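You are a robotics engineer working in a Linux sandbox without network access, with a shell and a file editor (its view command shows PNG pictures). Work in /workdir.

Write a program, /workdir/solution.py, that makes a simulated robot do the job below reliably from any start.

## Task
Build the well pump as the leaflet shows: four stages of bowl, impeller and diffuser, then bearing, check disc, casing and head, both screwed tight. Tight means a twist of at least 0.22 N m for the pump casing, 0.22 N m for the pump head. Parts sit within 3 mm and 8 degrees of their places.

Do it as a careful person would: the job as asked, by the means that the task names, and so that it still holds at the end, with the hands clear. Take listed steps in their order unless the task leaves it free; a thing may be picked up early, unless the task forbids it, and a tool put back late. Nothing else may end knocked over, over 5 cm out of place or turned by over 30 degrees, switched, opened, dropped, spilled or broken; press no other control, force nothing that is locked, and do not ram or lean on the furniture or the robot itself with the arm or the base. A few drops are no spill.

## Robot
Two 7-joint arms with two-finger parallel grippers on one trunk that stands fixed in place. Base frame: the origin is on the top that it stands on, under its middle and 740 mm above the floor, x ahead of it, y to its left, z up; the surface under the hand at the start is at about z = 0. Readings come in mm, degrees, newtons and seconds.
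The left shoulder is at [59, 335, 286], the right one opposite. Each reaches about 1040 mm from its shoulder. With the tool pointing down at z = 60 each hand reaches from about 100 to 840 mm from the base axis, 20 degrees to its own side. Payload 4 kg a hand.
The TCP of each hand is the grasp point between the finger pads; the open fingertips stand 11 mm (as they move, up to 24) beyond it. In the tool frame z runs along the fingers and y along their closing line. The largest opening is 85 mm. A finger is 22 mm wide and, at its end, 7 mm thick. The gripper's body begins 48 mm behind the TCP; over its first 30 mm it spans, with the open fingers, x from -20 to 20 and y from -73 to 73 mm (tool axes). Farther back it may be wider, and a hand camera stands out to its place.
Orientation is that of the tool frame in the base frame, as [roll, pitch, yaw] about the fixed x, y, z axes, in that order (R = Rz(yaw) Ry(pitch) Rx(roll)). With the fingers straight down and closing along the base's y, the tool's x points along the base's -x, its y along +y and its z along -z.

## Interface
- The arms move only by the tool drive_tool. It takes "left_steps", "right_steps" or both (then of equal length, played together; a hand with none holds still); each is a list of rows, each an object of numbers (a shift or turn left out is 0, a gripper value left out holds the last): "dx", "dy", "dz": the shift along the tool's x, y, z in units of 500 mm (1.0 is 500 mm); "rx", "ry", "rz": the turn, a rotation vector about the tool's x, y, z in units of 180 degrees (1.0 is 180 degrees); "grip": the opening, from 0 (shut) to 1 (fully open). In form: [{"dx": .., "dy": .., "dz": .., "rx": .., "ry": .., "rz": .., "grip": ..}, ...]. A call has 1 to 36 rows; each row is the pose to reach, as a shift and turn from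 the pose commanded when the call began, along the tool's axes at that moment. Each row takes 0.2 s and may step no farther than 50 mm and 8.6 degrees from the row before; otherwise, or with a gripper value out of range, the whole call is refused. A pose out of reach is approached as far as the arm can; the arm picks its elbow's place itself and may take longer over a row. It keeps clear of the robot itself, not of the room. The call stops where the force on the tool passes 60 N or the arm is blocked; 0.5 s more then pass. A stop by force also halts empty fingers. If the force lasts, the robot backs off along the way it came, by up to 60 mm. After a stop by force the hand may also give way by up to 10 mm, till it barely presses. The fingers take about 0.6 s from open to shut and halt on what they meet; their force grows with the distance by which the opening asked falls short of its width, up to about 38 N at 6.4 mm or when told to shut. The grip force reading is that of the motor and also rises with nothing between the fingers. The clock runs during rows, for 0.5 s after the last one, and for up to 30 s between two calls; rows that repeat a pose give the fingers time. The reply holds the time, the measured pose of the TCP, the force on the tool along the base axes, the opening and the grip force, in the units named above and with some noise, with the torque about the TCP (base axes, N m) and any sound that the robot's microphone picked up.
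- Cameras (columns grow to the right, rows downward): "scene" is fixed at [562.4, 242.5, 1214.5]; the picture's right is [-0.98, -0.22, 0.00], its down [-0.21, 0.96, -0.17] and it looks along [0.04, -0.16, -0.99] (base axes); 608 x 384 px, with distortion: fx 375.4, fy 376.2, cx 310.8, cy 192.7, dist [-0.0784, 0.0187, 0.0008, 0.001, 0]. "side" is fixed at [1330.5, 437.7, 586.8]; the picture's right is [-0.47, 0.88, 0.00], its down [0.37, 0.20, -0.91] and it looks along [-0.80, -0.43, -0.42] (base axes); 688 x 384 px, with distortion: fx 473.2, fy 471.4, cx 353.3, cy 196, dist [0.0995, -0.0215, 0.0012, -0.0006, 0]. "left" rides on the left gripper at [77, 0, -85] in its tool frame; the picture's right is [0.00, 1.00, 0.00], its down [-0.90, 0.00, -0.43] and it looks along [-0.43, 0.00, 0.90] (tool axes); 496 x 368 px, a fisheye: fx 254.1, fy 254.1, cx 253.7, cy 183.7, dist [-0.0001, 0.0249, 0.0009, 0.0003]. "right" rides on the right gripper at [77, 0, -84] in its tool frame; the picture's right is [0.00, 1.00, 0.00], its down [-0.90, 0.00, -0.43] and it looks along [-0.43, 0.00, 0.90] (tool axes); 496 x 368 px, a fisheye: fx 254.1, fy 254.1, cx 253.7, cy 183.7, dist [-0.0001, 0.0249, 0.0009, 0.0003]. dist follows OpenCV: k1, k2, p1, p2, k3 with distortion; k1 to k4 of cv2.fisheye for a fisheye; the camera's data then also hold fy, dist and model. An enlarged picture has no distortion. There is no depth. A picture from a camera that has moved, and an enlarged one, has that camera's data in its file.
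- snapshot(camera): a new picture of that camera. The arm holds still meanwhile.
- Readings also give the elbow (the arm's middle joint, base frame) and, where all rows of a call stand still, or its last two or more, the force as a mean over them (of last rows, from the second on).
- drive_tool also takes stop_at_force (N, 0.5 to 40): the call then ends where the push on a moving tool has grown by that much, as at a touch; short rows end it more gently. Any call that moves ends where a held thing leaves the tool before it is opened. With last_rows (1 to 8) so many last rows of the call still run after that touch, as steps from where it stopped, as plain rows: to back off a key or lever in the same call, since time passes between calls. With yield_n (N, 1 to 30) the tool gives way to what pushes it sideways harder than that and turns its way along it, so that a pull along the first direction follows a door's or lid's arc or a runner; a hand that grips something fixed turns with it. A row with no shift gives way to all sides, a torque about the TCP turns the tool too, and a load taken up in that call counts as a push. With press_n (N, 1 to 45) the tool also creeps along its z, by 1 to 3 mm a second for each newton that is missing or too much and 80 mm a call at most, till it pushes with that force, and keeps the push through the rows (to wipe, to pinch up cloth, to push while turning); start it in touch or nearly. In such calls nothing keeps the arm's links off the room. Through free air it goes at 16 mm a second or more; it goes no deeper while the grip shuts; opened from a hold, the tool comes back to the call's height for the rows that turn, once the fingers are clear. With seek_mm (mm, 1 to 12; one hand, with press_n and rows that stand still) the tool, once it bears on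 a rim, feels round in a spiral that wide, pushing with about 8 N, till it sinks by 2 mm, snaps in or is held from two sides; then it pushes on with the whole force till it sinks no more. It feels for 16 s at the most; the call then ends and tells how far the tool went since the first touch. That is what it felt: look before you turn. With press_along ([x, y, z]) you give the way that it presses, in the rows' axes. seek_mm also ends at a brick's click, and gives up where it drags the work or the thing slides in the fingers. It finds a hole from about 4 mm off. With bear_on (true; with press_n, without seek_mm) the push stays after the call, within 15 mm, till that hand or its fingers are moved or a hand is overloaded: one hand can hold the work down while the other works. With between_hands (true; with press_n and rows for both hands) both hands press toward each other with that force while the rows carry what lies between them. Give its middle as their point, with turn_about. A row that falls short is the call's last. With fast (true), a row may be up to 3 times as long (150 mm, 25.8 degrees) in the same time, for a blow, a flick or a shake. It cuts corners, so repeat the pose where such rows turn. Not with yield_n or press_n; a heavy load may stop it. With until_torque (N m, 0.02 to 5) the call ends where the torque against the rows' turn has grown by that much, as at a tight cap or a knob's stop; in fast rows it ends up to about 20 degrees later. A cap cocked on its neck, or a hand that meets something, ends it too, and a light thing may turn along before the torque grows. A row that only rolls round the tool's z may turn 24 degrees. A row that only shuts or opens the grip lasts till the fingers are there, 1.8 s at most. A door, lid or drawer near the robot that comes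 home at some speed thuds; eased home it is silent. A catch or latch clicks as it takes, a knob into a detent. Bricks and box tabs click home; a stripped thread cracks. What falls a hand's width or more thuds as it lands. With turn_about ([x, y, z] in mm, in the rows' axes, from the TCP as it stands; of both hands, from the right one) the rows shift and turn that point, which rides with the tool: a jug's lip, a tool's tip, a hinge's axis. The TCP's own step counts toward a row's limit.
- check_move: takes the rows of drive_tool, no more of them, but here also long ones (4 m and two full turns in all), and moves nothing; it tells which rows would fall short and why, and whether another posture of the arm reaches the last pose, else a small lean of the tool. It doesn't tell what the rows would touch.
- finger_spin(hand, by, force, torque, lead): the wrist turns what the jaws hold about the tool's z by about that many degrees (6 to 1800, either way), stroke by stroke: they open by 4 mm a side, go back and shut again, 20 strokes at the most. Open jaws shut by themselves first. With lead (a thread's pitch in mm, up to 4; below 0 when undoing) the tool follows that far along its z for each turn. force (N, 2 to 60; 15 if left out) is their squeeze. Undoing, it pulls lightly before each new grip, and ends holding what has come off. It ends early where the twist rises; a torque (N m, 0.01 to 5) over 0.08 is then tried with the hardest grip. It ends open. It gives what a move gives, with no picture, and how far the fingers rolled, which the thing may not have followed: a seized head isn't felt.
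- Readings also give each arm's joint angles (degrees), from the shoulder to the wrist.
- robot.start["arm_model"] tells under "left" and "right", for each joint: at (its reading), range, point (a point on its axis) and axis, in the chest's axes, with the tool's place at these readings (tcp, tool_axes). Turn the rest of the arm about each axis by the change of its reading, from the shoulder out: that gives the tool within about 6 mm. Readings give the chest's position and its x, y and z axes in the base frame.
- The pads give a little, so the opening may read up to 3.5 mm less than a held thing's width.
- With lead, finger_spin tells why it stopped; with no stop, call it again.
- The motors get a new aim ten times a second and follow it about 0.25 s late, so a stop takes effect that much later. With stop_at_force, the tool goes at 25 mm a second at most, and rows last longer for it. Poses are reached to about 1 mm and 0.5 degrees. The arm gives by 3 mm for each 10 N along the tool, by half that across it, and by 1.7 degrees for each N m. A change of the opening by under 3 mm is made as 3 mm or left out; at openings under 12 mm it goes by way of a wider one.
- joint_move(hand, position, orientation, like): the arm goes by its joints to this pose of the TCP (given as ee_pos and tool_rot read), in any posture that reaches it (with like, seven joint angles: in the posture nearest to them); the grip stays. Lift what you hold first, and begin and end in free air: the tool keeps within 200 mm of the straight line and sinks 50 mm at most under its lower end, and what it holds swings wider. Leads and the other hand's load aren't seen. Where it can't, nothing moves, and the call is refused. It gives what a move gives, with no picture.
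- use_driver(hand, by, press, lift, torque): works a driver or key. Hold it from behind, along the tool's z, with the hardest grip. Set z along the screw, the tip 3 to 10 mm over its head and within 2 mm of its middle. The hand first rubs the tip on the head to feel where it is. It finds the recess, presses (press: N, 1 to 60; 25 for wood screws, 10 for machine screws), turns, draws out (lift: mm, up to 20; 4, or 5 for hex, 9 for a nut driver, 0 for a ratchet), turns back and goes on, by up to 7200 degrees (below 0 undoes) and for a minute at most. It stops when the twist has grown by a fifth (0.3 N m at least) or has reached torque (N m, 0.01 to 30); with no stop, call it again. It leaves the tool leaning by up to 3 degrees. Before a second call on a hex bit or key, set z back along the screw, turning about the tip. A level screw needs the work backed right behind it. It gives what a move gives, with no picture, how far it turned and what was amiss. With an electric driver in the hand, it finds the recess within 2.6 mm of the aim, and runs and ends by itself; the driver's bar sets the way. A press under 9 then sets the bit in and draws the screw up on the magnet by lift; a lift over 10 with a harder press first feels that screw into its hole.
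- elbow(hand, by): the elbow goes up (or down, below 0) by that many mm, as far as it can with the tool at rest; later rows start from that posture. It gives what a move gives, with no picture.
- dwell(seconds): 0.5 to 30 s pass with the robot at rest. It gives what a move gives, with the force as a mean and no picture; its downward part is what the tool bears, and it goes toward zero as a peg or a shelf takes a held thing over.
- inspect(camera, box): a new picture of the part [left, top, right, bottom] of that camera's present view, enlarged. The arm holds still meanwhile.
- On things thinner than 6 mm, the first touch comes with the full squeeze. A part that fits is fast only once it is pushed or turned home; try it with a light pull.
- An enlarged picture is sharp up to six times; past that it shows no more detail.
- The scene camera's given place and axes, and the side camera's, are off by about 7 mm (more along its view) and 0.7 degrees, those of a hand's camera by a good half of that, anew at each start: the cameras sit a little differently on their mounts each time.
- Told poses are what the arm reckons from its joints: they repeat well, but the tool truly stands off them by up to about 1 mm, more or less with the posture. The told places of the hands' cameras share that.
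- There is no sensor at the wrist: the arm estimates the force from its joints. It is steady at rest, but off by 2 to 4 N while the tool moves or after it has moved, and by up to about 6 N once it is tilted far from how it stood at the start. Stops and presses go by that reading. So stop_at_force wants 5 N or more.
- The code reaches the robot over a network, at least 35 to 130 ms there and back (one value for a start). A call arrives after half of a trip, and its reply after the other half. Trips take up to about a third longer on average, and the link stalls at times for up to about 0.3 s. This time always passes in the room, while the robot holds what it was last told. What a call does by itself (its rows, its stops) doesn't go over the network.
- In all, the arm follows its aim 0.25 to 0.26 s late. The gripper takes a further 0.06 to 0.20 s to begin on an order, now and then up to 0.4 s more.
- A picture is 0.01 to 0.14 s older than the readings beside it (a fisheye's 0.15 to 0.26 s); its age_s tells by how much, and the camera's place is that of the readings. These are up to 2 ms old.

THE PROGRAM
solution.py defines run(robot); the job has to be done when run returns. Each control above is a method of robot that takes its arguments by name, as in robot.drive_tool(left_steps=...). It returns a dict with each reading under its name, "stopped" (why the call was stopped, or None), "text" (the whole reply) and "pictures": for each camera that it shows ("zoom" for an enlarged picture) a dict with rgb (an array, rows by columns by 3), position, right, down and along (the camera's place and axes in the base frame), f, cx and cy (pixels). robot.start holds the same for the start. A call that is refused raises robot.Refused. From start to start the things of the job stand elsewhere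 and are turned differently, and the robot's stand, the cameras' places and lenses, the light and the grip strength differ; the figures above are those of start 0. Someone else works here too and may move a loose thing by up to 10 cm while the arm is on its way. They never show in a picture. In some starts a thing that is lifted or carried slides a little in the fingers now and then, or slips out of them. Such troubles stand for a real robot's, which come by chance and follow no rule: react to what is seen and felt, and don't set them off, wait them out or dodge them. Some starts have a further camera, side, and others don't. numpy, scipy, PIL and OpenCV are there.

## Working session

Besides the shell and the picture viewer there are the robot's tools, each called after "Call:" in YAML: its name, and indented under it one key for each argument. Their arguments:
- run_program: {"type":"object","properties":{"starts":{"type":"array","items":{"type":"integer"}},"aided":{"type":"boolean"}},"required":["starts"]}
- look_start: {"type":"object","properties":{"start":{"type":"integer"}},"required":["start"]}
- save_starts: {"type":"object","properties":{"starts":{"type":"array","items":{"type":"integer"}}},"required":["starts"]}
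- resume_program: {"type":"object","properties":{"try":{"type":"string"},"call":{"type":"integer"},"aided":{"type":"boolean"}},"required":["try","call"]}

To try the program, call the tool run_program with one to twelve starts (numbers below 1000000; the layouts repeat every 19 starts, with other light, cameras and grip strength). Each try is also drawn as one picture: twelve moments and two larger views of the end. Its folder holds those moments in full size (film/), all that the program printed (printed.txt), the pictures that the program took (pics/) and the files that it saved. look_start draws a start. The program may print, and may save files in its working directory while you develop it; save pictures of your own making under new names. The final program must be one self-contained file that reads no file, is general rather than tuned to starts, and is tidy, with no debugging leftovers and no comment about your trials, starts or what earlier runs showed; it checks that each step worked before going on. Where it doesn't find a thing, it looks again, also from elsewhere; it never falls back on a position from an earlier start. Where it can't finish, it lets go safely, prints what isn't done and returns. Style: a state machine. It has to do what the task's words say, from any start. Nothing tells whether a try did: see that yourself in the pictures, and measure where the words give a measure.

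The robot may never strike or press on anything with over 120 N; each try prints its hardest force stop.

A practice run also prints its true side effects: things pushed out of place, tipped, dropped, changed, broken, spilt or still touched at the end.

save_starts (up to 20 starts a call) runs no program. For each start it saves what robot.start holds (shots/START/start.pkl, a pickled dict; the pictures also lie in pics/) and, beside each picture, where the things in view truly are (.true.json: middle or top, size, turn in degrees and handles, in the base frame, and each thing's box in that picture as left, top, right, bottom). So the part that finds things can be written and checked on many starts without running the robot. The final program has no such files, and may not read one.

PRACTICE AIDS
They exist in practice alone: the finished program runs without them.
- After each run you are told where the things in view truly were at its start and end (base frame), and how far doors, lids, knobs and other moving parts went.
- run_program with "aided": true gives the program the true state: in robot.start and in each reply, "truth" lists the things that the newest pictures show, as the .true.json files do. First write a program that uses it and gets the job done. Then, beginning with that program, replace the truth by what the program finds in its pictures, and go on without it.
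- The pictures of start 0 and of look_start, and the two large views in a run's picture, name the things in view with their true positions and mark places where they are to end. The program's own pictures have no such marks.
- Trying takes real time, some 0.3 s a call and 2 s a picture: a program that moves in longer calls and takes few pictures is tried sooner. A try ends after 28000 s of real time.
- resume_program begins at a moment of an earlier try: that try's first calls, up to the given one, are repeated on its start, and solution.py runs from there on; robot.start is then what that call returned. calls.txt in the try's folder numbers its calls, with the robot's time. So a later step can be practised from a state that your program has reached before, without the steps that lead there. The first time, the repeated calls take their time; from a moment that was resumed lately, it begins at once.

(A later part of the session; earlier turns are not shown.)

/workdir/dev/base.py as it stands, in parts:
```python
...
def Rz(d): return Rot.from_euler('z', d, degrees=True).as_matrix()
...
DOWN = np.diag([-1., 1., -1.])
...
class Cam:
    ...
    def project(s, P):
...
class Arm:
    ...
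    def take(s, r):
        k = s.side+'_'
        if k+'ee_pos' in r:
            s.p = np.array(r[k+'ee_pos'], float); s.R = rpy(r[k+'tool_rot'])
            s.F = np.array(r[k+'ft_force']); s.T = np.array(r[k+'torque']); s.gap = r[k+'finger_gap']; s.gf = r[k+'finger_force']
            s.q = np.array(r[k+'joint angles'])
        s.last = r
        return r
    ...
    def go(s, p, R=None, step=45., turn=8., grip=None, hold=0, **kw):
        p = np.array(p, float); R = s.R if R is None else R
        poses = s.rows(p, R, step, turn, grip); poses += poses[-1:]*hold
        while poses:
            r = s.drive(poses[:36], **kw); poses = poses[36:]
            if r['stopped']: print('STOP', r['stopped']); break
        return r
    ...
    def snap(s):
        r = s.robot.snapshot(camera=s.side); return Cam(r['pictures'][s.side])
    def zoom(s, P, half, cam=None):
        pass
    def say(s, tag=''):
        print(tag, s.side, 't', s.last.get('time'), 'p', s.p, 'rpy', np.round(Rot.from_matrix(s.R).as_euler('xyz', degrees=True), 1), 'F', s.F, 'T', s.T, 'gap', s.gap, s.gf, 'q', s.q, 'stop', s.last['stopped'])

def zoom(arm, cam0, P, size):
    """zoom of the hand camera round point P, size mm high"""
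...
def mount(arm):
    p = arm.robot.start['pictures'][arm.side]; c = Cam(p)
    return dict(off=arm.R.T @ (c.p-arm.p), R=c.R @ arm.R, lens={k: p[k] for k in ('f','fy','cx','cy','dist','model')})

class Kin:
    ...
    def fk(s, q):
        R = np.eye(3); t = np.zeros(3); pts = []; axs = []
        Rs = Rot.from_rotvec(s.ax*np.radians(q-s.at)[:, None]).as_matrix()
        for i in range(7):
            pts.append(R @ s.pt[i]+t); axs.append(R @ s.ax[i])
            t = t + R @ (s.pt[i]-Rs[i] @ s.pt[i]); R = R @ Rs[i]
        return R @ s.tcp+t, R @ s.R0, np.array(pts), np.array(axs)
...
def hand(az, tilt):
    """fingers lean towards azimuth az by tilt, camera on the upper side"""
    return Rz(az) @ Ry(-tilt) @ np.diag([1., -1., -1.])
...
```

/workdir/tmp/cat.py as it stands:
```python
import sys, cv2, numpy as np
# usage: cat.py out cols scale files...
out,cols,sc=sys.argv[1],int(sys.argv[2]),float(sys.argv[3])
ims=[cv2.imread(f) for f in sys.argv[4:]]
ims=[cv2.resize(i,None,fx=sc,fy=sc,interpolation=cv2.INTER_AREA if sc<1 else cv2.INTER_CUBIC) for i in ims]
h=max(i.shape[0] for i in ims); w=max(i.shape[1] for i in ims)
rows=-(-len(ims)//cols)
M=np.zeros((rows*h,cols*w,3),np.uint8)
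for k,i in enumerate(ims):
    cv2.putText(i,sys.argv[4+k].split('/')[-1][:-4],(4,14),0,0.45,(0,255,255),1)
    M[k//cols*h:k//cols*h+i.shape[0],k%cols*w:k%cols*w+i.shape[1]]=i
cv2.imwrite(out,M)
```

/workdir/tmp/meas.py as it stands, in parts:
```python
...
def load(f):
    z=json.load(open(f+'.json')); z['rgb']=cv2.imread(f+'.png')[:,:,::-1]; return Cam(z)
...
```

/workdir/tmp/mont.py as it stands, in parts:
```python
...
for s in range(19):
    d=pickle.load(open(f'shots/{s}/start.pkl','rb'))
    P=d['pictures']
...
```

```bash
cd /workdir; d=$(ls -d runs/* | tail -1); cat $d/printed.txt | cut -c1-260 | head -70; python3 tmp/cat.py tmp/a.png 8 0.4 $(ls $d/pics/*.png | grep -v 000_)
```

```text
STOP stopped in row 6 (right hand): the arm was blocked (upper arm on something outside); the commanded pose is now the measured one
 left t 5.8 p [499.9 149.3 300.4] rpy [-179.7    0.1  -89.9] F [ 0.7  1.  -0.4] T [-0.1  0.2 -0.1] gap 85.2 0.1 q [ 10.1  24.7 -19.3  77.6   8.4  78.8  60.6] stop None
 left t 8.7 p [499.9 149.5 300.4] rpy [179.7   0.2  -0.1] F [1.6 0.3 1.5] T [ 0.1  0.3 -0.2] gap 85.2 0.0 q [ 21.6  23.5  -0.6  77.8   0.   78.7 -22.1] stop None
 left t 10.3 p [499.7 149.8 300.2] rpy [180.  -30.1  22. ] F [ 0.7 -0.3 -2.1] T [ 0.2 -0.  -0.1] gap 85.2 0.0 q [ 51.5  12.7  15.8 101.8  28.   52.8 -73.1] stop None
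down left t 17.1 p [516.9 181.   25.4] rpy [179.7 -29.9  19.8] F [ 0.2  0.6 -0.8] T [ 0.1 -0.  -0.2] gap 70.5 0.1 q [ 57.9  47.3  36.2 122.6  38.2  -2.7 -93.8] stop None
shut left t 18.7 p [516.8 181.   25.4] rpy [179.7 -29.8  19.8] F [ 0.2  0.5 -0.6] T [ 0.1 -0.1 -0.2] gap 49.1 37.9 q [ 57.9  47.2  36.2 122.6  38.2  -2.7 -93.8] stop None
over left t 26.8 p [480.4   4.5 207.4] rpy [180.  -30.2  22. ] F [ 0.   1.1 -1.9] T [-0.1 -0.1 -0.2] gap 49.1 37.4 q [ 63.9  30.4  14.8  94.   28.1  51.  -90.5] stop None
in left t 29.7 p [480.9   4.8 187.5] rpy [-179.9  -29.7   22. ] F [-0.1  1.5  1.3] T [-0.2  0.  -0.3] gap 49.1 37.2 q [ 63.6  32.   14.9  95.2  28.   48.4 -91.4] stop None
near left t 34.1 p [480.7   5.1  93.8] rpy [-179.9  -29.7   22. ] F [ 1.4 -0.2  1.9] T [-0.1  0.2  0. ] gap 49.1 37.6 q [ 65.3  41.2  17.6 100.4  30.4  35.4 -98.9] stop None
STOP stopped in row 11 (left hand): the force on the tool changed by as much as was asked; the commanded pose now lies on the row's line, as far along as the tool got
seat left t 36.9 p [480.9   4.4  88.5] rpy [179.9 -30.2  22. ] F [0.2 1.1 2.7] T [-0.   0.2 -0.2] gap 49.1 38.0 q [  66.    42.    18.4  100.7   30.8   34.4 -100. ] stop stopped in row 11 (left hand): the force on the tool changed by as much as was asked; the 
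bottom at [485.2   5.7  63.1]
time: 36.9
left_ee_pos: [480.9, 4.4, 88.5]
left_tool_rot: [179.9, -30.2, 22.0]
left_ft_force: [0.2, 1.1, 2.7]
left_torque: [-0.04, 0.17, -0.18]
left_finger_gap: 49.1
left_finger_force: 38.0
left_joint
[('pump bowl', [485.0, 5.0, 70.0], -168.0, 0)]
open left t 38.0 p [481.9   5.4  88.2] rpy [179.9 -30.1  22. ] F [-0.5 -0.3  0.9] T [ 0.1  0.  -0.1] gap 62.0 0.1 q [ 65.9  42.   18.4 100.8  30.9  34.3 -99.9] stop None
up left t 39.5 p [481.4   5.2 235.4] rpy [179.9 -30.1  22.1] F [-1.3  0.3 -0.3] T [-0.1 -0.2 -0.1] gap 62.0 0.1 q [ 64.1  28.3  15.3  91.6  26.7  54.7 -87.6] stop None
[('pump bowl', [485.0, 5.0, 70.0], -168.0, 0)]
down left t 46.7 p [553.   91.4  38.3] rpy [180.  -30.1  27.1] F [-0.2  0.4  2.2] T [-0.   0.1 -0.2] gap 36.0 0.0 q [ 56.1  48.4  23.4 102.4  28.3  22.8 -94.2] stop None
shut left t 47.9 p [553.5  91.5  38.1] rpy [179.9 -30.1  27.1] F [-0.4  2.   1. ] T [-0.2 -0.1 -0.4] gap 16.0 37.8 q [ 56.   48.4  23.4 102.3  28.3  22.7 -94.2] stop None
over left t 55.3 p [479.8   2.5 220.3] rpy [-179.6  -30.    21.9] F [1.1 0.2 1. ] T [-0.   0.2 -0.1] gap 16.0 37.6 q [ 64.   29.7  14.7  92.2  27.2  53.5 -88.9] stop None
STOP stopped in row 11 (left hand): the force on the tool changed by as much as was asked; the commanded pose now lies on the row's line, as far along as the tool got
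in left t 58.3 p [479.5   3.6 206.7] rpy [179.7 -30.6  22.2] F [ 2.  -0.2  2.2] T [ 0.   0.3 -0.1] gap 16.0 38.0 q [ 64.7  30.4  15.4  94.4  28.3  50.5 -91.2] stop stopped in row 11 (left hand): the force on the tool changed by as much as was asked; the comman
down left t 67.3 p [709.8 -22.4  26.8] rpy [179.6 -29.8  -9.6] F [ 0.9  0.5 -0.1] T [ 0.1  0.1 -0.1] gap 69.9 0.1 q [ 34.8  58.7   3.6  72.9  22.3  22.3 -42.7] stop None
shut left t 69.0 p [709.7 -22.3  26.8] rpy [179.7 -29.9  -9.7] F [1.5 0.4 0.3] T [ 0.1  0.2 -0.2] gap 49.7 37.8 q [ 34.9  58.7   3.7  73.   22.3  22.2 -42.7] stop None
over left t 75.9 p [481.    5.  209.4] rpy [-179.9  -29.9   22. ] F [ 2.5 -0.4 -1. ] T [0.1 0.2 0.1] gap 49.7 38.2 q [ 63.7  30.3  14.8  93.5  27.5  51.5 -89.8] stop None
STOP stopped in row 7 (left hand): the force on the tool changed by as much as was asked; the commanded pose now lies on the row's line, as far along as the tool got
in left t 78.1 p [481.5   4.1 202. ] rpy [-179.9  -30.    22. ] F [1.2 0.5 0.7] T [ 0.1  0.2 -0.1] gap 49.7 38.2 q [ 63.8  31.   14.9  94.   27.7  50.5 -90.4] stop stopped in row 7 (left hand): the force on the tool changed by as much as was asked; the command
down left t 86.3 p [627.9 183.1  26. ] rpy [180.  -29.9  19.9] F [-0.7  0.7 -0.4] T [-0.1 -0.1 -0.2] gap 70.9 0.1 q [ 40.2  49.6  23.2 103.1  25.8   9.9 -72.5] stop None
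shut left t 88.0 p [628.4 182.3  26.2] rpy [180.  -29.9  20.4] F [-1.6  0.5  3. ] T [ 0.1 -0.1 -0.2] gap 49.1 37.2 q [ 40.3  49.7  23.2 102.8  25.5  10.3 -72.8] stop None
over left t 94.6 p [482.1   4.  207.9] rpy [179.9 -30.   21.8] F [-1.   0.6 15. ] T [ 0.  -0.2 -0.1] gap 49.1 37.5 q [ 63.   30.3  13.8  93.7  28.3  51.1 -90.2] stop None
in left t 97.3 p [482.1   3.8 188.4] rpy [179.9 -30.   21.8] F [ 0.   1.2 17.3] T [-0.   0.1 -0.2] gap 49.1 37.5 q [ 63.3  31.9  14.3  95.2  28.8  48.3 -91.9] stop None
near left t 100.7 p [481.4   4.3 118.6] rpy [179.7 -30.   22.4] F [ 0.9  0.1 17.4] T [ 0.  -0.1 -0.2] gap 49.1 37.5 q [ 64.7  38.6  16.5  99.4  30.6  38.7 -98.1] stop None
STOP stopped in row 9 (left hand): the force on the tool changed by as much as was asked; the commanded pose now lies on the row's line, as far along as the tool got
seat left t 103.1 p [481.4   4.3 114.4] rpy [179.9 -30.   22.3] F [1.  0.5 2.9] T [-0.   0.4 -0.1] gap 49.1 37.1 q [ 64.8  39.1  16.7  99.5  30.6  38.2 -98.3] stop stopped in row 9 (left hand): the force on the tool changed by as much as was asked; the command
bottom at [485.    6.1  88.2]
time: 103.1
left_ee_pos: [481.4, 4.3, 114.4]
left_tool_rot: [179.9, -30.0, 22.3]
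left_ft_force: [1.0, 0.5, 2.9]
left_torque: [-0.03, 0.36, -0.09]
left_finger_gap: 49.1
left_finger_force: 37.1
left_joi
[('pump bowl', [485.0, 5.0, 70.0], -168.0, 0), ('pump diffuser', [485.0, 5.0, 81.0], -11.0, 0), ('pump bowl', [485.0, 5.0, 95.0], -125.0, 0), ('pump impeller', [485.0, 5.0, 80.0], 0.0, 0)]
open left t 104.2 p [481.4   4.3 114.3] rpy [179.9 -30.   22.3] F [1.3 0.4 2.2] T [-0.   0.4 -0.1] gap 62.0 0.2 q [ 64.8  39.1  16.7  99.5  30.6  38.2 -98.3] stop None
up left t 106.1 p [482.    4.6 233.8] rpy [179.9 -30.   22.4] F [ 0.8 -0.1 -0.1] T [-0.   0.1 -0.2] gap 62.0 0.0 q [ 63.3  28.5  14.2  91.3  27.   54.9 -88.1] stop None
[('pump bowl', [485.0, 5.0, 70.0], -168.0, 0), ('pump diffuser', [485.0, 5.0, 81.0], -11.0, 0), ('pump bowl', [485.0, 5.0, 95.0], -125.0, 0), ('pump impeller', [485.0, 5.0, 80.0], 0.0, 0)]
```

View /workdir/tmp/a.png

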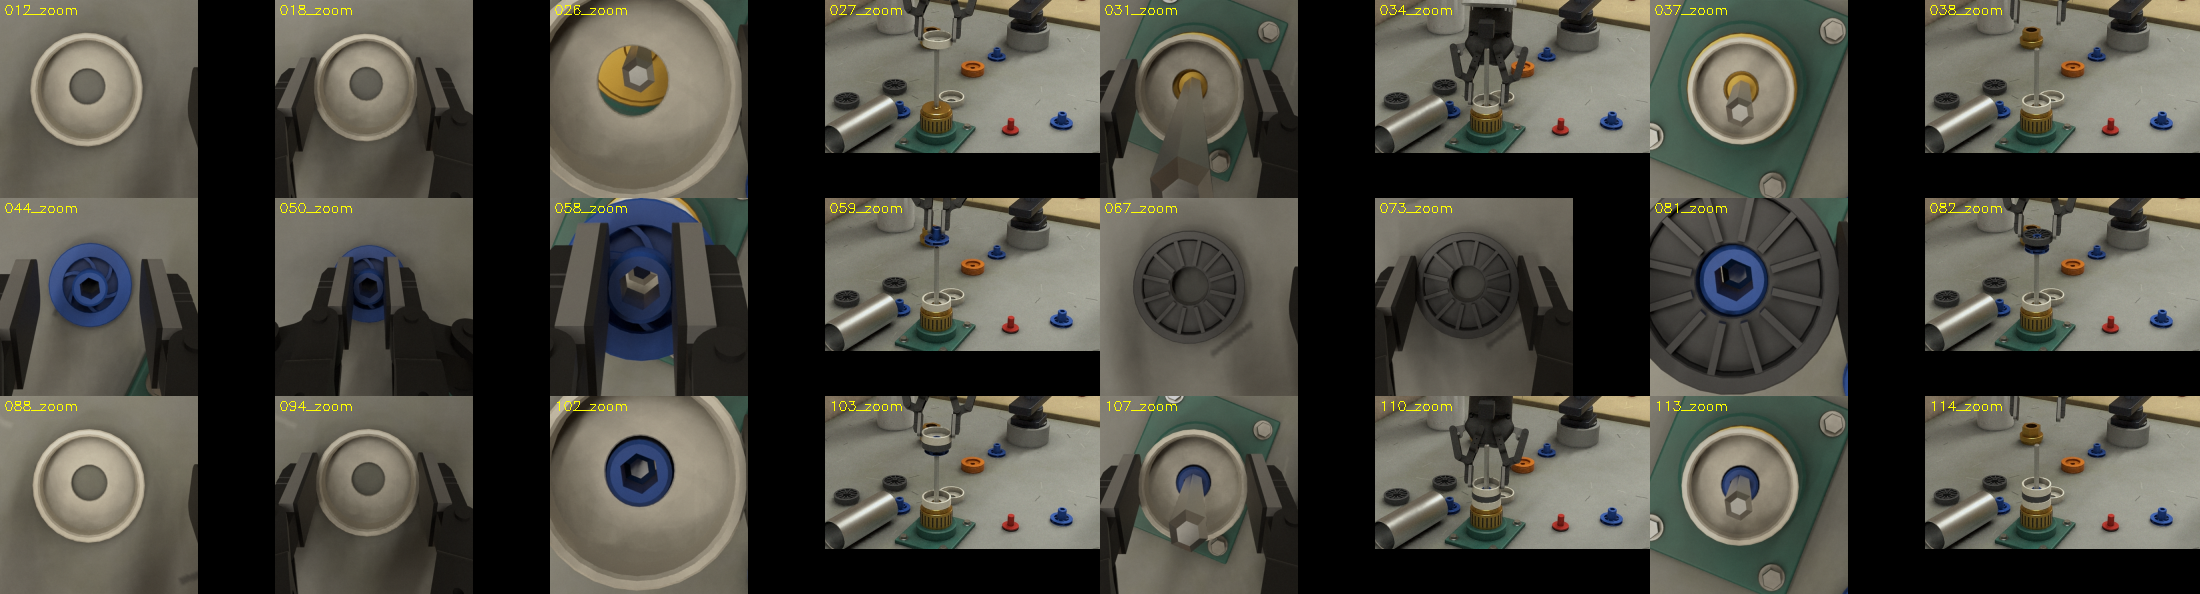

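View /workdir/runs/005_start0/film.png

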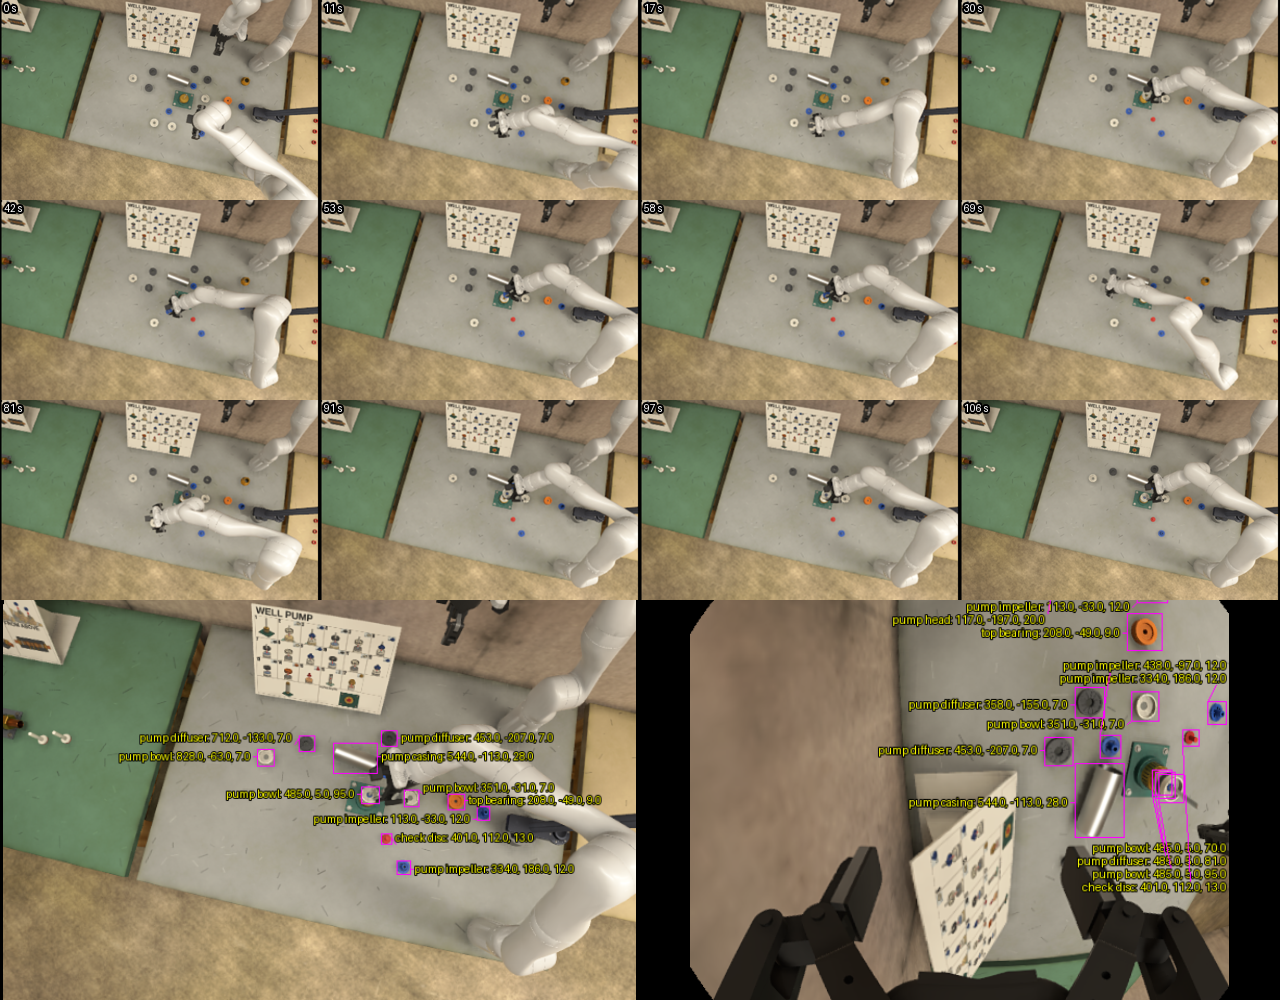

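```bash
cd /workdir; cat > tmp/maps.py <<'E'
import sys; sys.path.insert(0,'dev')
from base import *
ims=[]
for s in range(19):
    d=pickle.load(open(f'shots/{s}/start.pkl','rb')); c=Cam(d['pictures']['scene'])
    xs=np.arange(1100,-200,-4.); ys=np.arange(760,-760,-4.)
    X,Y=np.meshgrid(xs,ys,indexing='ij'); uv=c.project(np.stack([X,Y,0*X],-1)).astype(np.float32)
    im=cv2.remap(c.rgb[:,:,::-1].copy(),uv[...,0],uv[...,1],cv2.INTER_LINEAR)
    def px(p): return (int((760-p[1])/4),int((1100-p[0])/4))
    for y in(335,-335): cv2.circle(im,px((60,y)),12,(0,0,255),2)
    for k in('left','right'):
        cv2.circle(im,px(d[k+'_ee_pos']),4,(255,0,255),-1); cv2.circle(im,px(d[k+'_elbow']),4,(255,255,0),-1)
    cv2.putText(im,str(s),(10,30),0,1,(0,0,255),2); ims.append(im)
ims.append(ims[0]*0)
cv2.imwrite('tmp/a.png',np.vstack([np.hstack(ims[5*i:5*i+5]) for i in range(4)]))
E
python3 tmp/maps.py
```

```text
(no output)
```

View /workdir/tmp/a.png

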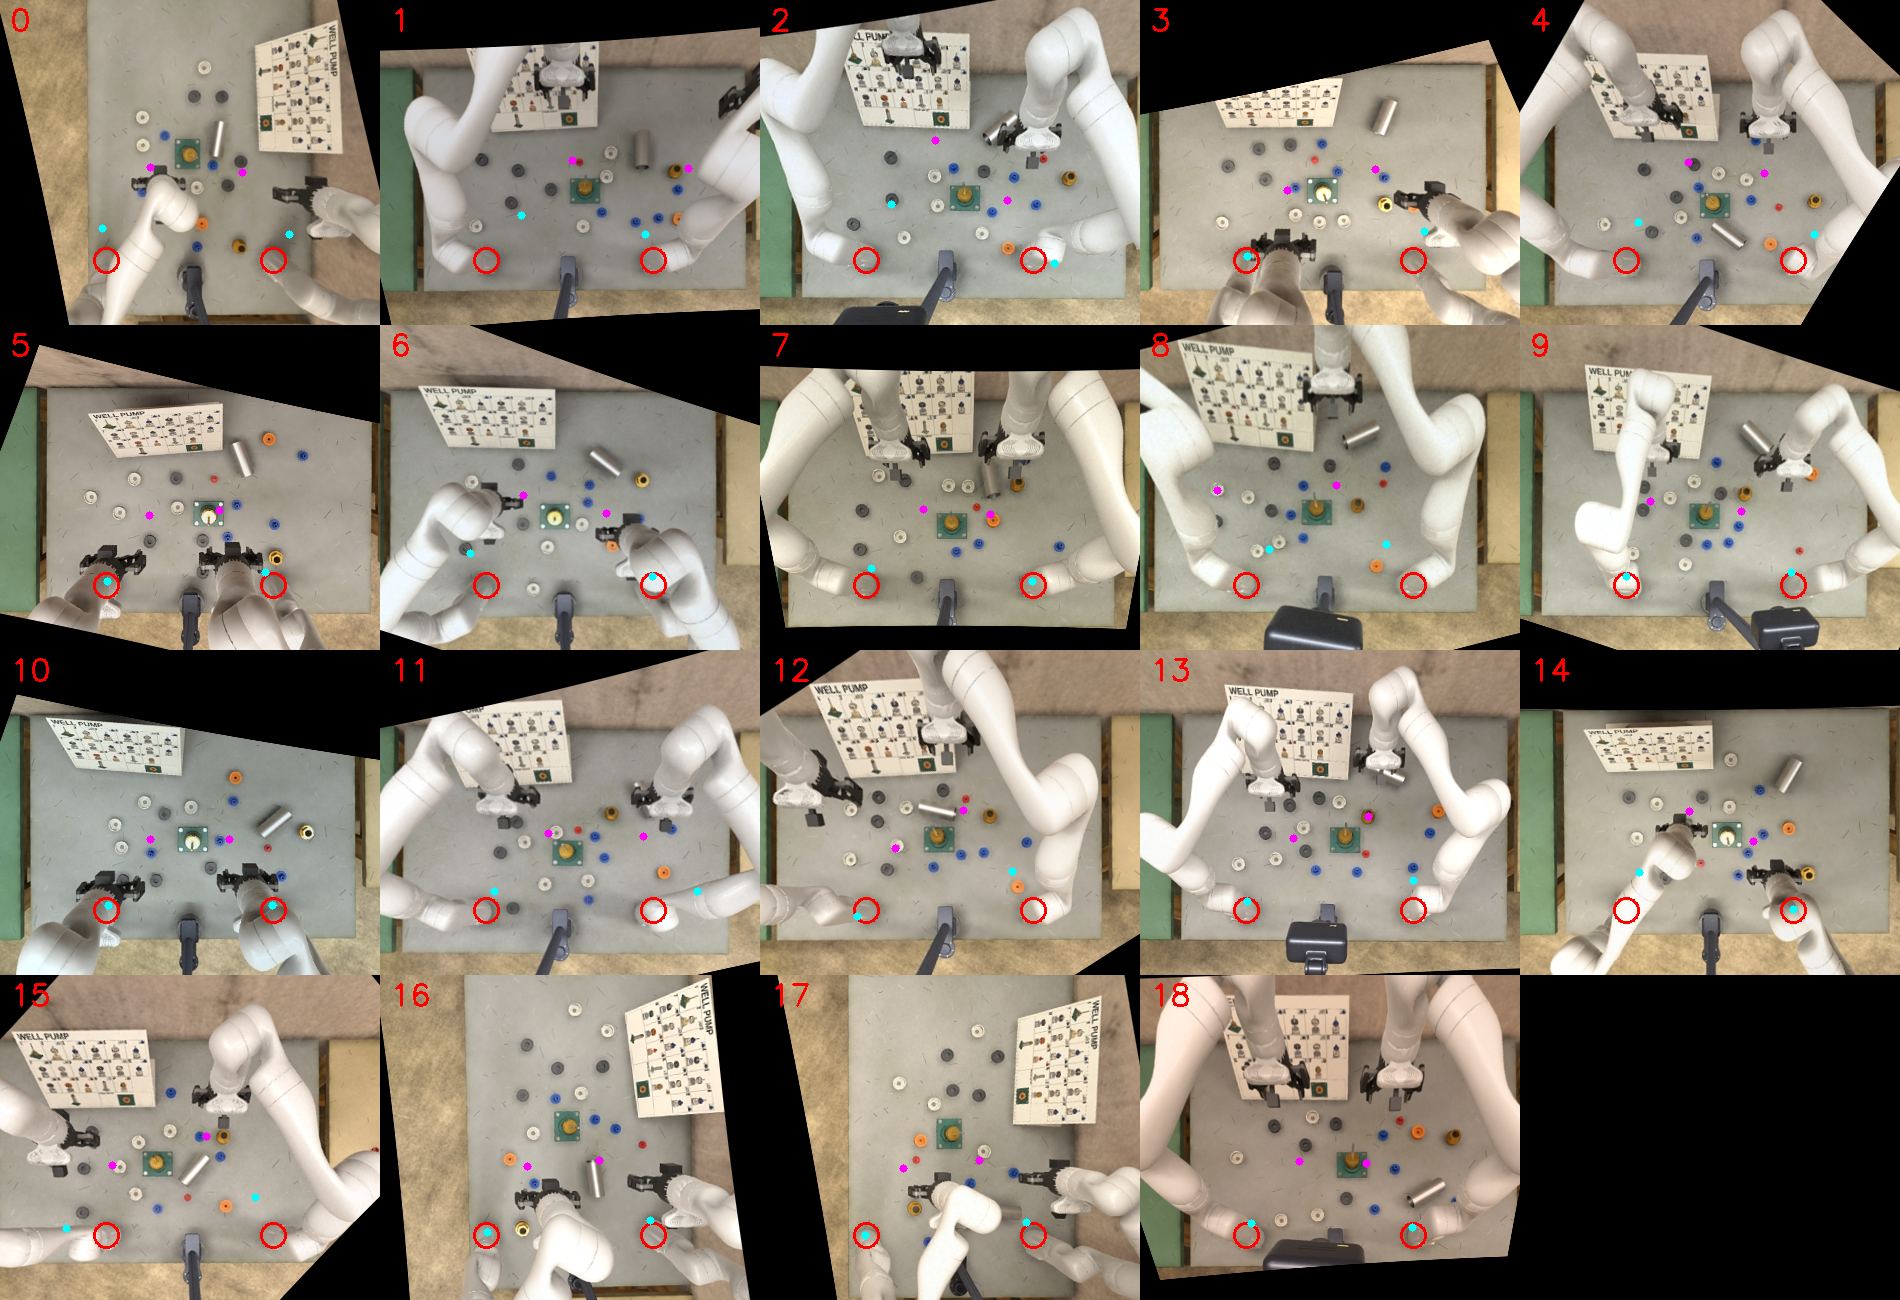

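```bash
cd /workdir; cat > tmp/t3.py <<'E'
import sys; sys.path.insert(0,'dev')
from base import *
d=pickle.load(open('shots/0/start.pkl','rb'))
K=Kin(d,'left')
def follow(K,q,q2,W=np.ones(7),n=40):
    p0,R0,_,_=K.fk(q); p1,R1,_,_=K.fk(q2); rv=Rot.from_matrix(R0.T@R1).as_rotvec(); q=np.array(q,float)
    for k in range(1,n+1):
        p=p0+(p1-p0)*k/n; R=R0@Rot.from_rotvec(rv*k/n).as_matrix()
        for _ in range(2):
            t,Rq,pts,axs=K.fk(q)
            e=np.r_[(p-t)/300,Rot.from_matrix(R@Rq.T).as_rotvec()]
            J=np.r_[np.cross(axs,t-pts).T/300,axs.T]*W
            q+=np.degrees(W*(J.T@np.linalg.solve(J@J.T+1e-5*np.eye(6),e)))
    return q
seq=[[58.1,28.4,2.4,92.1,34.2,57.9,-96.4],[7.7,19.2,-36.8,112.3,30,24.5,-26.3],[-20.7,52.2,-77.1,90.3,31,56.5,44.3],[4.6,44.9,-61.1,74.,38.3,82.4,35.4],[16.5,35.8,-39.9,77.4,22.8,74.8,-49.1],[28.9,36.3,-21.8,70.4,13.3,75.6,-111.8],[53.4,32.3,-10.7,97.2,59.7,63.2,-119.],
[10.1,24.7,-19.3,77.6,8.4,78.8,60.6],[21.6,23.5,-0.6,77.8,0.,78.7,-22.1],[51.5,12.7,15.8,101.8,28.,52.8,-73.1],[57.9,47.3,36.2,122.6,38.2,-2.7,-93.8],[63.9,30.4,14.8,94.,28.1,51.,-90.5],[65.3,41.2,17.6,100.4,30.4,35.4,-98.9]]
seq=np.array(seq)
for a,b in zip(seq,seq[1:]):
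    q=follow(K,a,b); print(b,q,K.fk(b)[2][3],K.fk(q)[2][3])
E
python3 tmp/t3.py
```

```text
[  7.7  19.2 -36.8 112.3  30.   24.5 -26.3] [ 15.2  17.4 -26.8 112.5  20.5  22.9 -17.7] [194.5 318.8 684.5] [180.5 303.8 688.2]
[-20.7  52.2 -77.1  90.3  31.   56.5  44.3] [-20.4  50.9 -75.2  90.3  28.7  55.7  46.1] [363.8 456.1 548.6] [359.1 452.1 555.9]
[  4.6  44.9 -61.1  74.   38.3  82.4  35.4] [  4.3  45.3 -62.   74.   39.   82.8  34.9] [352.9 315.4 587.8] [355.  316.7 585.8]
[ 16.5  35.8 -39.9  77.4  22.8  74.8 -49.1] [ 16.6  35.8 -39.7  77.4  22.7  74.8 -49. ] [294.8 267.8 629.5] [294.5 267.6 629.7]
[  28.9   36.3  -21.8   70.4   13.3   75.6 -111.8] [  28.7   36.4  -22.2   70.4   13.5   75.6 -112. ] [279.3 215.9 626.3] [279.9 216.4 626.1]
[  53.4   32.3  -10.7   97.2   59.7   63.2 -119. ] [  52.6   32.4  -11.9   97.2   60.2   63.7 -119.3] [197.9 153.8 642.1] [200.7 155.2 641.7]
[ 10.1  24.7 -19.3  77.6   8.4  78.8  60.6] [ -5.7  30.6 -48.   76.9  22.8  82.   48.7] [232.3 305.4 669. ] [268.  358.7 650.6]
[ 21.6  23.5  -0.6  77.8   0.   78.7 -22.1] [ 21.7  23.5  -0.5  77.8  -0.   78.7 -22.1] [218.  273.5 671.7] [217.9 273.3 671.7]
[ 51.5  12.7  15.8 101.8  28.   52.8 -73.1] [ 44.   12.6   6.6 101.5  30.6  53.9 -75.5] [123.1 260.  695.9] [130.6 269.6 696.2]
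[ 57.9  47.3  36.2 122.6  38.2  -2.7 -93.8] [ 58.1  47.4  36.5 122.6  41.5  -2.8 -97.1] [231.4  69.6 568.4] [230.8  68.7 568. ]
[ 63.9  30.4  14.8  94.   28.1  51.  -90.5] [ 66.3  30.7  18.5  94.1  25.7  50.2 -88.5] [159.4 140.2 647.9] [152.1 134.4 646.8]
[ 65.3  41.2  17.6 100.4  30.4  35.4 -98.9] [ 65.   41.2  17.2 100.4  30.8  35.5 -99.3] [181.7  79.5 601.2] [182.7  80.3 601.4]
```

```bash
cd /workdir; cat > dev/e4.py <<'E'
def run(robot):
    np.set_printoptions(precision=2,suppress=True,linewidth=200)
    L=Arm(robot,'left'); Rr=Arm(robot,'right'); mL=mount(L); mR=mount(Rr); KL=Kin(robot.start,'left'); KR=Kin(robot.start,'right')
    r=Rr.take(robot.elbow(hand='right',by=300)); print(r['text'][:60].replace('\n','|'), r['stopped'],Rr.q,r['right_elbow'],r['time'])
    Rr.go([330,-300,400],DOWN); Rr.say()
    L.go([500,150,300],DOWN); L.go(L.p,Rz(90)@DOWN); L.go(L.p,hand(0,0)); L.go(L.p,hand(22,30)); L.say()
    r=L.take(robot.elbow(hand='left',by=300)); print(r['text'][:60].replace('\n','|'), r['stopped'],L.q,r['left_elbow'],r['time'])
    R=hand(22,30)
    def err(p): return p-L.p, np.degrees(Rot.from_matrix(R@L.R.T).as_rotvec())
    for p in ([480,4,230.],[600,100,200],[480,4,230.]):
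        p=np.array(p,float)
        for i in range(5):
            L.go(p,R); print(i,*err(p),L.F,L.last['time'])
        L.take(robot.dwell(seconds=1)); print('dwell',*err(p),L.F)
    p0=L.p.copy()
    for d in [0.3]*5+[-0.3]*5:
        L.take(robot.drive_tool(left_steps=[dict(dy=d/500)])); print(d,L.R.T@(L.p-p0))
    # casing ends
    C=np.array([544,-113,28.]); a=np.array([np.cos(np.radians(-10)),np.sin(np.radians(-10)),0])
    R=hand(-10,45); L.go([400,-90,230],R); L.go(C-a*110+[0,0,60],R); L.say(); zoom(L,mL,C-a*68,70)
    R=hand(-10,30); L.go(C+[0,0,120],R); zoom(L,mL,C,160); zoom(L,mL,C-a*68,60); zoom(L,mL,C+a*68,60)
    L.go(C+[0,0,200],R); L.go([500,150,300],R)
    robot.inspect(camera='side',box=[255,225,315,285])
    robot.inspect(camera='side',box=[325,150,385,210])
    R=hand(-80,45); L.go([330,-20,250],R); L.go([200,-20,200],R); L.go([150,-60,90],R); L.say(); zoom(L,mL,[117,-197,20],70)
    L.go([200,-20,200],R)
E
cat dev/base.py dev/e4.py > solution.py
```

```text
(no output)
```

Call:
run_program:
  starts: [0]

```text
start 0: the program ran to its end; ended at 53 s after 51 calls; force stops 0; side effects: none; picture: runs/006_start0/film.png
truly, at the start (base frame, mm): pump bowl middle [521.0, 182.0, 7.0], turned -170.0 degrees; pump impeller middle [334.0, 186.0, 12.0], turned -36.0 degrees; pump diffuser middle [714.0, -23.0, 7.0], turned -82.0 degrees; pump bowl middle [632.0, 184.0, 7.0], turned -127.0 degrees; pump impeller middle [113.0, -33.0, 12.0], turned 24.0 degrees; pump diffuser middle [453.0, -207.0, 7.0], turned -106.0 degrees; pump bowl middle [351.0, -31.0, 7.0], turned -29.0 degrees; pump impeller middle [438.0, -97.0, 12.0], turned -120.0 degrees; pump diffuser middle [358.0, -155.0, 7.0], turned -94.0 degrees; pump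 bowl middle [828.0, -63.0, 7.0], turned -130.0 degrees; pump impeller middle [559.0, 95.0, 12.0], turned 5.0 degrees; pump diffuser middle [712.0, -133.0, 7.0], turned 78.0 degrees; top bearing middle [208.0, -49.0, 9.0], turned -133.0 degrees; check disc middle [401.0, 112.0, 13.0], turned 121.0 degrees; pump casing middle [544.0, -113.0, 28.0], turned -10.0 degrees; pump head middle [117.0, -197.0, 20.0], turned -75.0 degrees
truly, at the end (base frame, mm): pump bowl middle [521.0, 182.0, 7.0], turned -170.0 degrees; pump impeller middle [334.0, 186.0, 12.0], turned -36.0 degrees; pump diffuser middle [714.0, -23.0, 7.0], turned -82.0 degrees; pump bowl middle [632.0, 184.0, 7.0], turned -127.0 degrees; pump impeller middle [113.0, -33.0, 12.0], turned 24.0 degrees; pump diffuser middle [453.0, -207.0, 7.0], turned -106.0 degrees; pump bowl middle [351.0, -31.0, 7.0], turned -29.0 degrees; pump impeller middle [438.0, -97.0, 12.0], turned -120.0 degrees; pump diffuser middle [358.0, -155.0, 7.0], turned -94.0 degrees; pump bowl middle [828.0, -63.0, 7.0], turned -130.0 degrees; pump impeller middle [559.0, 95.0, 12.0], turned 5.0 degrees; pump diffuser middle [712.0, -133.0, 7.0], turned 78.0 degrees; top bearing middle [208.0, -49.0, 9.0], turned -133.0 degrees; check disc middle [401.0, 112.0, 13.0], turned 121.0 degrees; pump casing middle [544.0, -113.0, 28.0], turned -10.0 degrees; pump head middle [117.0, -197.0, 20.0], turned -75.0 degrees
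time: 1.1|left_ee_pos: [431.8, 158.9, 333.7]|left_tool_rot:  None [-27.3  15.5 -62.   81.4  13.8  91.3 146.6] [150.9, -386.8, 693.0] 1.1
 right t 3.2 p [ 330.  -299.1  399.8] rpy [-179.9    0.  -179.9] F [1.3 1.6 0.9] T [-0.36  0.27 -0.18] gap 85.2 0.1 q [ -3.5  -5.6  -8.6  94.7  -0.7  90.9 175. ] stop None
 left t 12.1 p [500.4 149.9 299.8] rpy [-179.8  -30.2   21.9] F [ 0.  -0.4  0.3] T [ 0.01  0.08 -0.06] gap 85.2 0.0 q [ 51.5  12.8  15.7 101.8  28.1  52.8 -73.2] stop None
time: 13.0|left_ee_pos: [500.5, 149.7, 299.6]|left_tool_rot: None [ 51.4  12.8  15.7 101.7  28.1  52.9 -73.1] [124.1, 259.0, 696.0] 13.0
0 [ 1.7  0.1 -0.3] [-0.11  0.28 -0.1 ] [0.1 0.3 0.2] 14.3
1 [-0.9 -0.1 -0.7] [ 0.19 -0.25  0.45] [ 0.  -1.3 -1. ] 15.1
2 [ 0.  -0.2  0.6] [ 0.19 -0.25 -0.05] [0.6 2.  0.9] 15.9
3 [ 0.  -0.1  0.4] [ 0.09  0.25 -0.1 ] [0.2 0.4 0.7] 16.7
4 [ 0.3  0.  -0.3] [-0.4   0.06 -0.  ] [ 1.5 -0.3 -0.3] 17.4
dwell [ 0.2  0.  -0.4] [-0.43  0.15 -0.1 ] [ 1.5 -0.3 -0.3]
0 [-0.5  0.8  1.3] [ 0.03 -0.31 -0.05] [-0.4 -0.2  0.7] 20.4
1 [ 0.  -0.6 -0.4] [-0.01 -0.22 -0.15] [ 0.1 -1.2  0. ] 21.2
2 [ 0.3  0.1 -0.1] [-0.11  0.28  0.4 ] [-0.2  0.8 -2.3] 21.9
3 [ 0.   0.3 -0.4] [ 0.51 -0.11 -0.15] [ 1.4  0.4 -1.2] 22.7
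4 [0.4 0.3 0.8] [-0.11  0.28 -0.2 ] [ 0.1  1.4 -0.5] 23.5
dwell [0.2 0.2 0.3] [-0.11  0.28 -0.1 ] [ 2.3  2.1 -0.8]
0 [ 0.5 -0.6 -0.6] [-0.24 -0.1   0.05] [ 0.4  0.6 -1.3] 26.4
1 [-0.3  0.8  0.8] [ 0.24 -0.12 -0.  ] [-0.5  2.3 -1.3] 27.2
2 [ 0.4 -0.4 -0.5] [-0.27  0.21  0.1 ] [ 1.1  0.1 -0.2] 28.0
3 [-0.5 -0.9 -0.1] [-0.05 -0.34 -0.1 ] [ 0.9  0.4 -0.1] 28.8
4 [0.1 0.7 0.3] [0.36 0.26 0.05] [0.1 1.2 0.2] 29.5
dwell [0.1 0.5 0.3] [ 0.36  0.26 -0.05] [0.1 1.2 0.2]
0.3 [0. 0. 0.]
0.3 [-0.38  0.65  0.13]
0.3 [-0.3   0.68  0.18]
0.3 [-0.25  0.68  0.09]
0.3 [-0.25  0.68  0.09]
-0.3 [-0.25  0.68  0.09]
-0.3 [-0.25  0.68  0.09]
-0.3 [-0.25  0.68  0.09]
-0.3 [-0.25  0.68  0.09]
-0.3 [-0.13 -0.17 -0.08]
 left t 42.0 p [436.3 -94.3  87.6] rpy [179.8 -44.9  -9.8] F [-1.2  0.1 -0.6] T [ 0.02 -0.23 -0.04] gap 85.2 0.1 q [  90.9   47.5   35.   113.2   86.4   13.2 -144.7] stop None
 left t 52.4 p [222.  -23.3 206.4] rpy [-179.9  -44.5  -80.3] F [-1.7  2.7  0.1] T [-0.16 -0.27  0.21] gap 85.2 0.0 q [-13.3  19.1 -73.5 145.1   3.7 -11.7  24. ] stop None
```

```bash
cd /workdir; d=$(ls -d runs/* | tail -1); cat $d/printed.txt | cut -c1-220 | head -24; python3 tmp/cat.py tmp/a.png 4 0.9 $(ls $d/pics/*.png | grep -v 000_)
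```

```text
time: 1.1|left_ee_pos: [431.8, 158.9, 333.7]|left_tool_rot:  None [-27.3  15.5 -62.   81.4  13.8  91.3 146.6] [150.9, -386.8, 693.0] 1.1
 right t 3.2 p [ 330.  -299.1  399.8] rpy [-179.9    0.  -179.9] F [1.3 1.6 0.9] T [-0.36  0.27 -0.18] gap 85.2 0.1 q [ -3.5  -5.6  -8.6  94.7  -0.7  90.9 175. ] stop None
 left t 12.1 p [500.4 149.9 299.8] rpy [-179.8  -30.2   21.9] F [ 0.  -0.4  0.3] T [ 0.01  0.08 -0.06] gap 85.2 0.0 q [ 51.5  12.8  15.7 101.8  28.1  52.8 -73.2] stop None
time: 13.0|left_ee_pos: [500.5, 149.7, 299.6]|left_tool_rot: None [ 51.4  12.8  15.7 101.7  28.1  52.9 -73.1] [124.1, 259.0, 696.0] 13.0
0 [ 1.7  0.1 -0.3] [-0.11  0.28 -0.1 ] [0.1 0.3 0.2] 14.3
1 [-0.9 -0.1 -0.7] [ 0.19 -0.25  0.45] [ 0.  -1.3 -1. ] 15.1
2 [ 0.  -0.2  0.6] [ 0.19 -0.25 -0.05] [0.6 2.  0.9] 15.9
3 [ 0.  -0.1  0.4] [ 0.09  0.25 -0.1 ] [0.2 0.4 0.7] 16.7
4 [ 0.3  0.  -0.3] [-0.4   0.06 -0.  ] [ 1.5 -0.3 -0.3] 17.4
dwell [ 0.2  0.  -0.4] [-0.43  0.15 -0.1 ] [ 1.5 -0.3 -0.3]
0 [-0.5  0.8  1.3] [ 0.03 -0.31 -0.05] [-0.4 -0.2  0.7] 20.4
1 [ 0.  -0.6 -0.4] [-0.01 -0.22 -0.15] [ 0.1 -1.2  0. ] 21.2
2 [ 0.3  0.1 -0.1] [-0.11  0.28  0.4 ] [-0.2  0.8 -2.3] 21.9
3 [ 0.   0.3 -0.4] [ 0.51 -0.11 -0.15] [ 1.4  0.4 -1.2] 22.7
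4 [0.4 0.3 0.8] [-0.11  0.28 -0.2 ] [ 0.1  1.4 -0.5] 23.5
dwell [0.2 0.2 0.3] [-0.11  0.28 -0.1 ] [ 2.3  2.1 -0.8]
0 [ 0.5 -0.6 -0.6] [-0.24 -0.1   0.05] [ 0.4  0.6 -1.3] 26.4
1 [-0.3  0.8  0.8] [ 0.24 -0.12 -0.  ] [-0.5  2.3 -1.3] 27.2
2 [ 0.4 -0.4 -0.5] [-0.27  0.21  0.1 ] [ 1.1  0.1 -0.2] 28.0
3 [-0.5 -0.9 -0.1] [-0.05 -0.34 -0.1 ] [ 0.9  0.4 -0.1] 28.8
4 [0.1 0.7 0.3] [0.36 0.26 0.05] [0.1 1.2 0.2] 29.5
dwell [0.1 0.5 0.3] [ 0.36  0.26 -0.05] [0.1 1.2 0.2]
0.3 [0. 0. 0.]
0.3 [-0.38  0.65  0.13]
```

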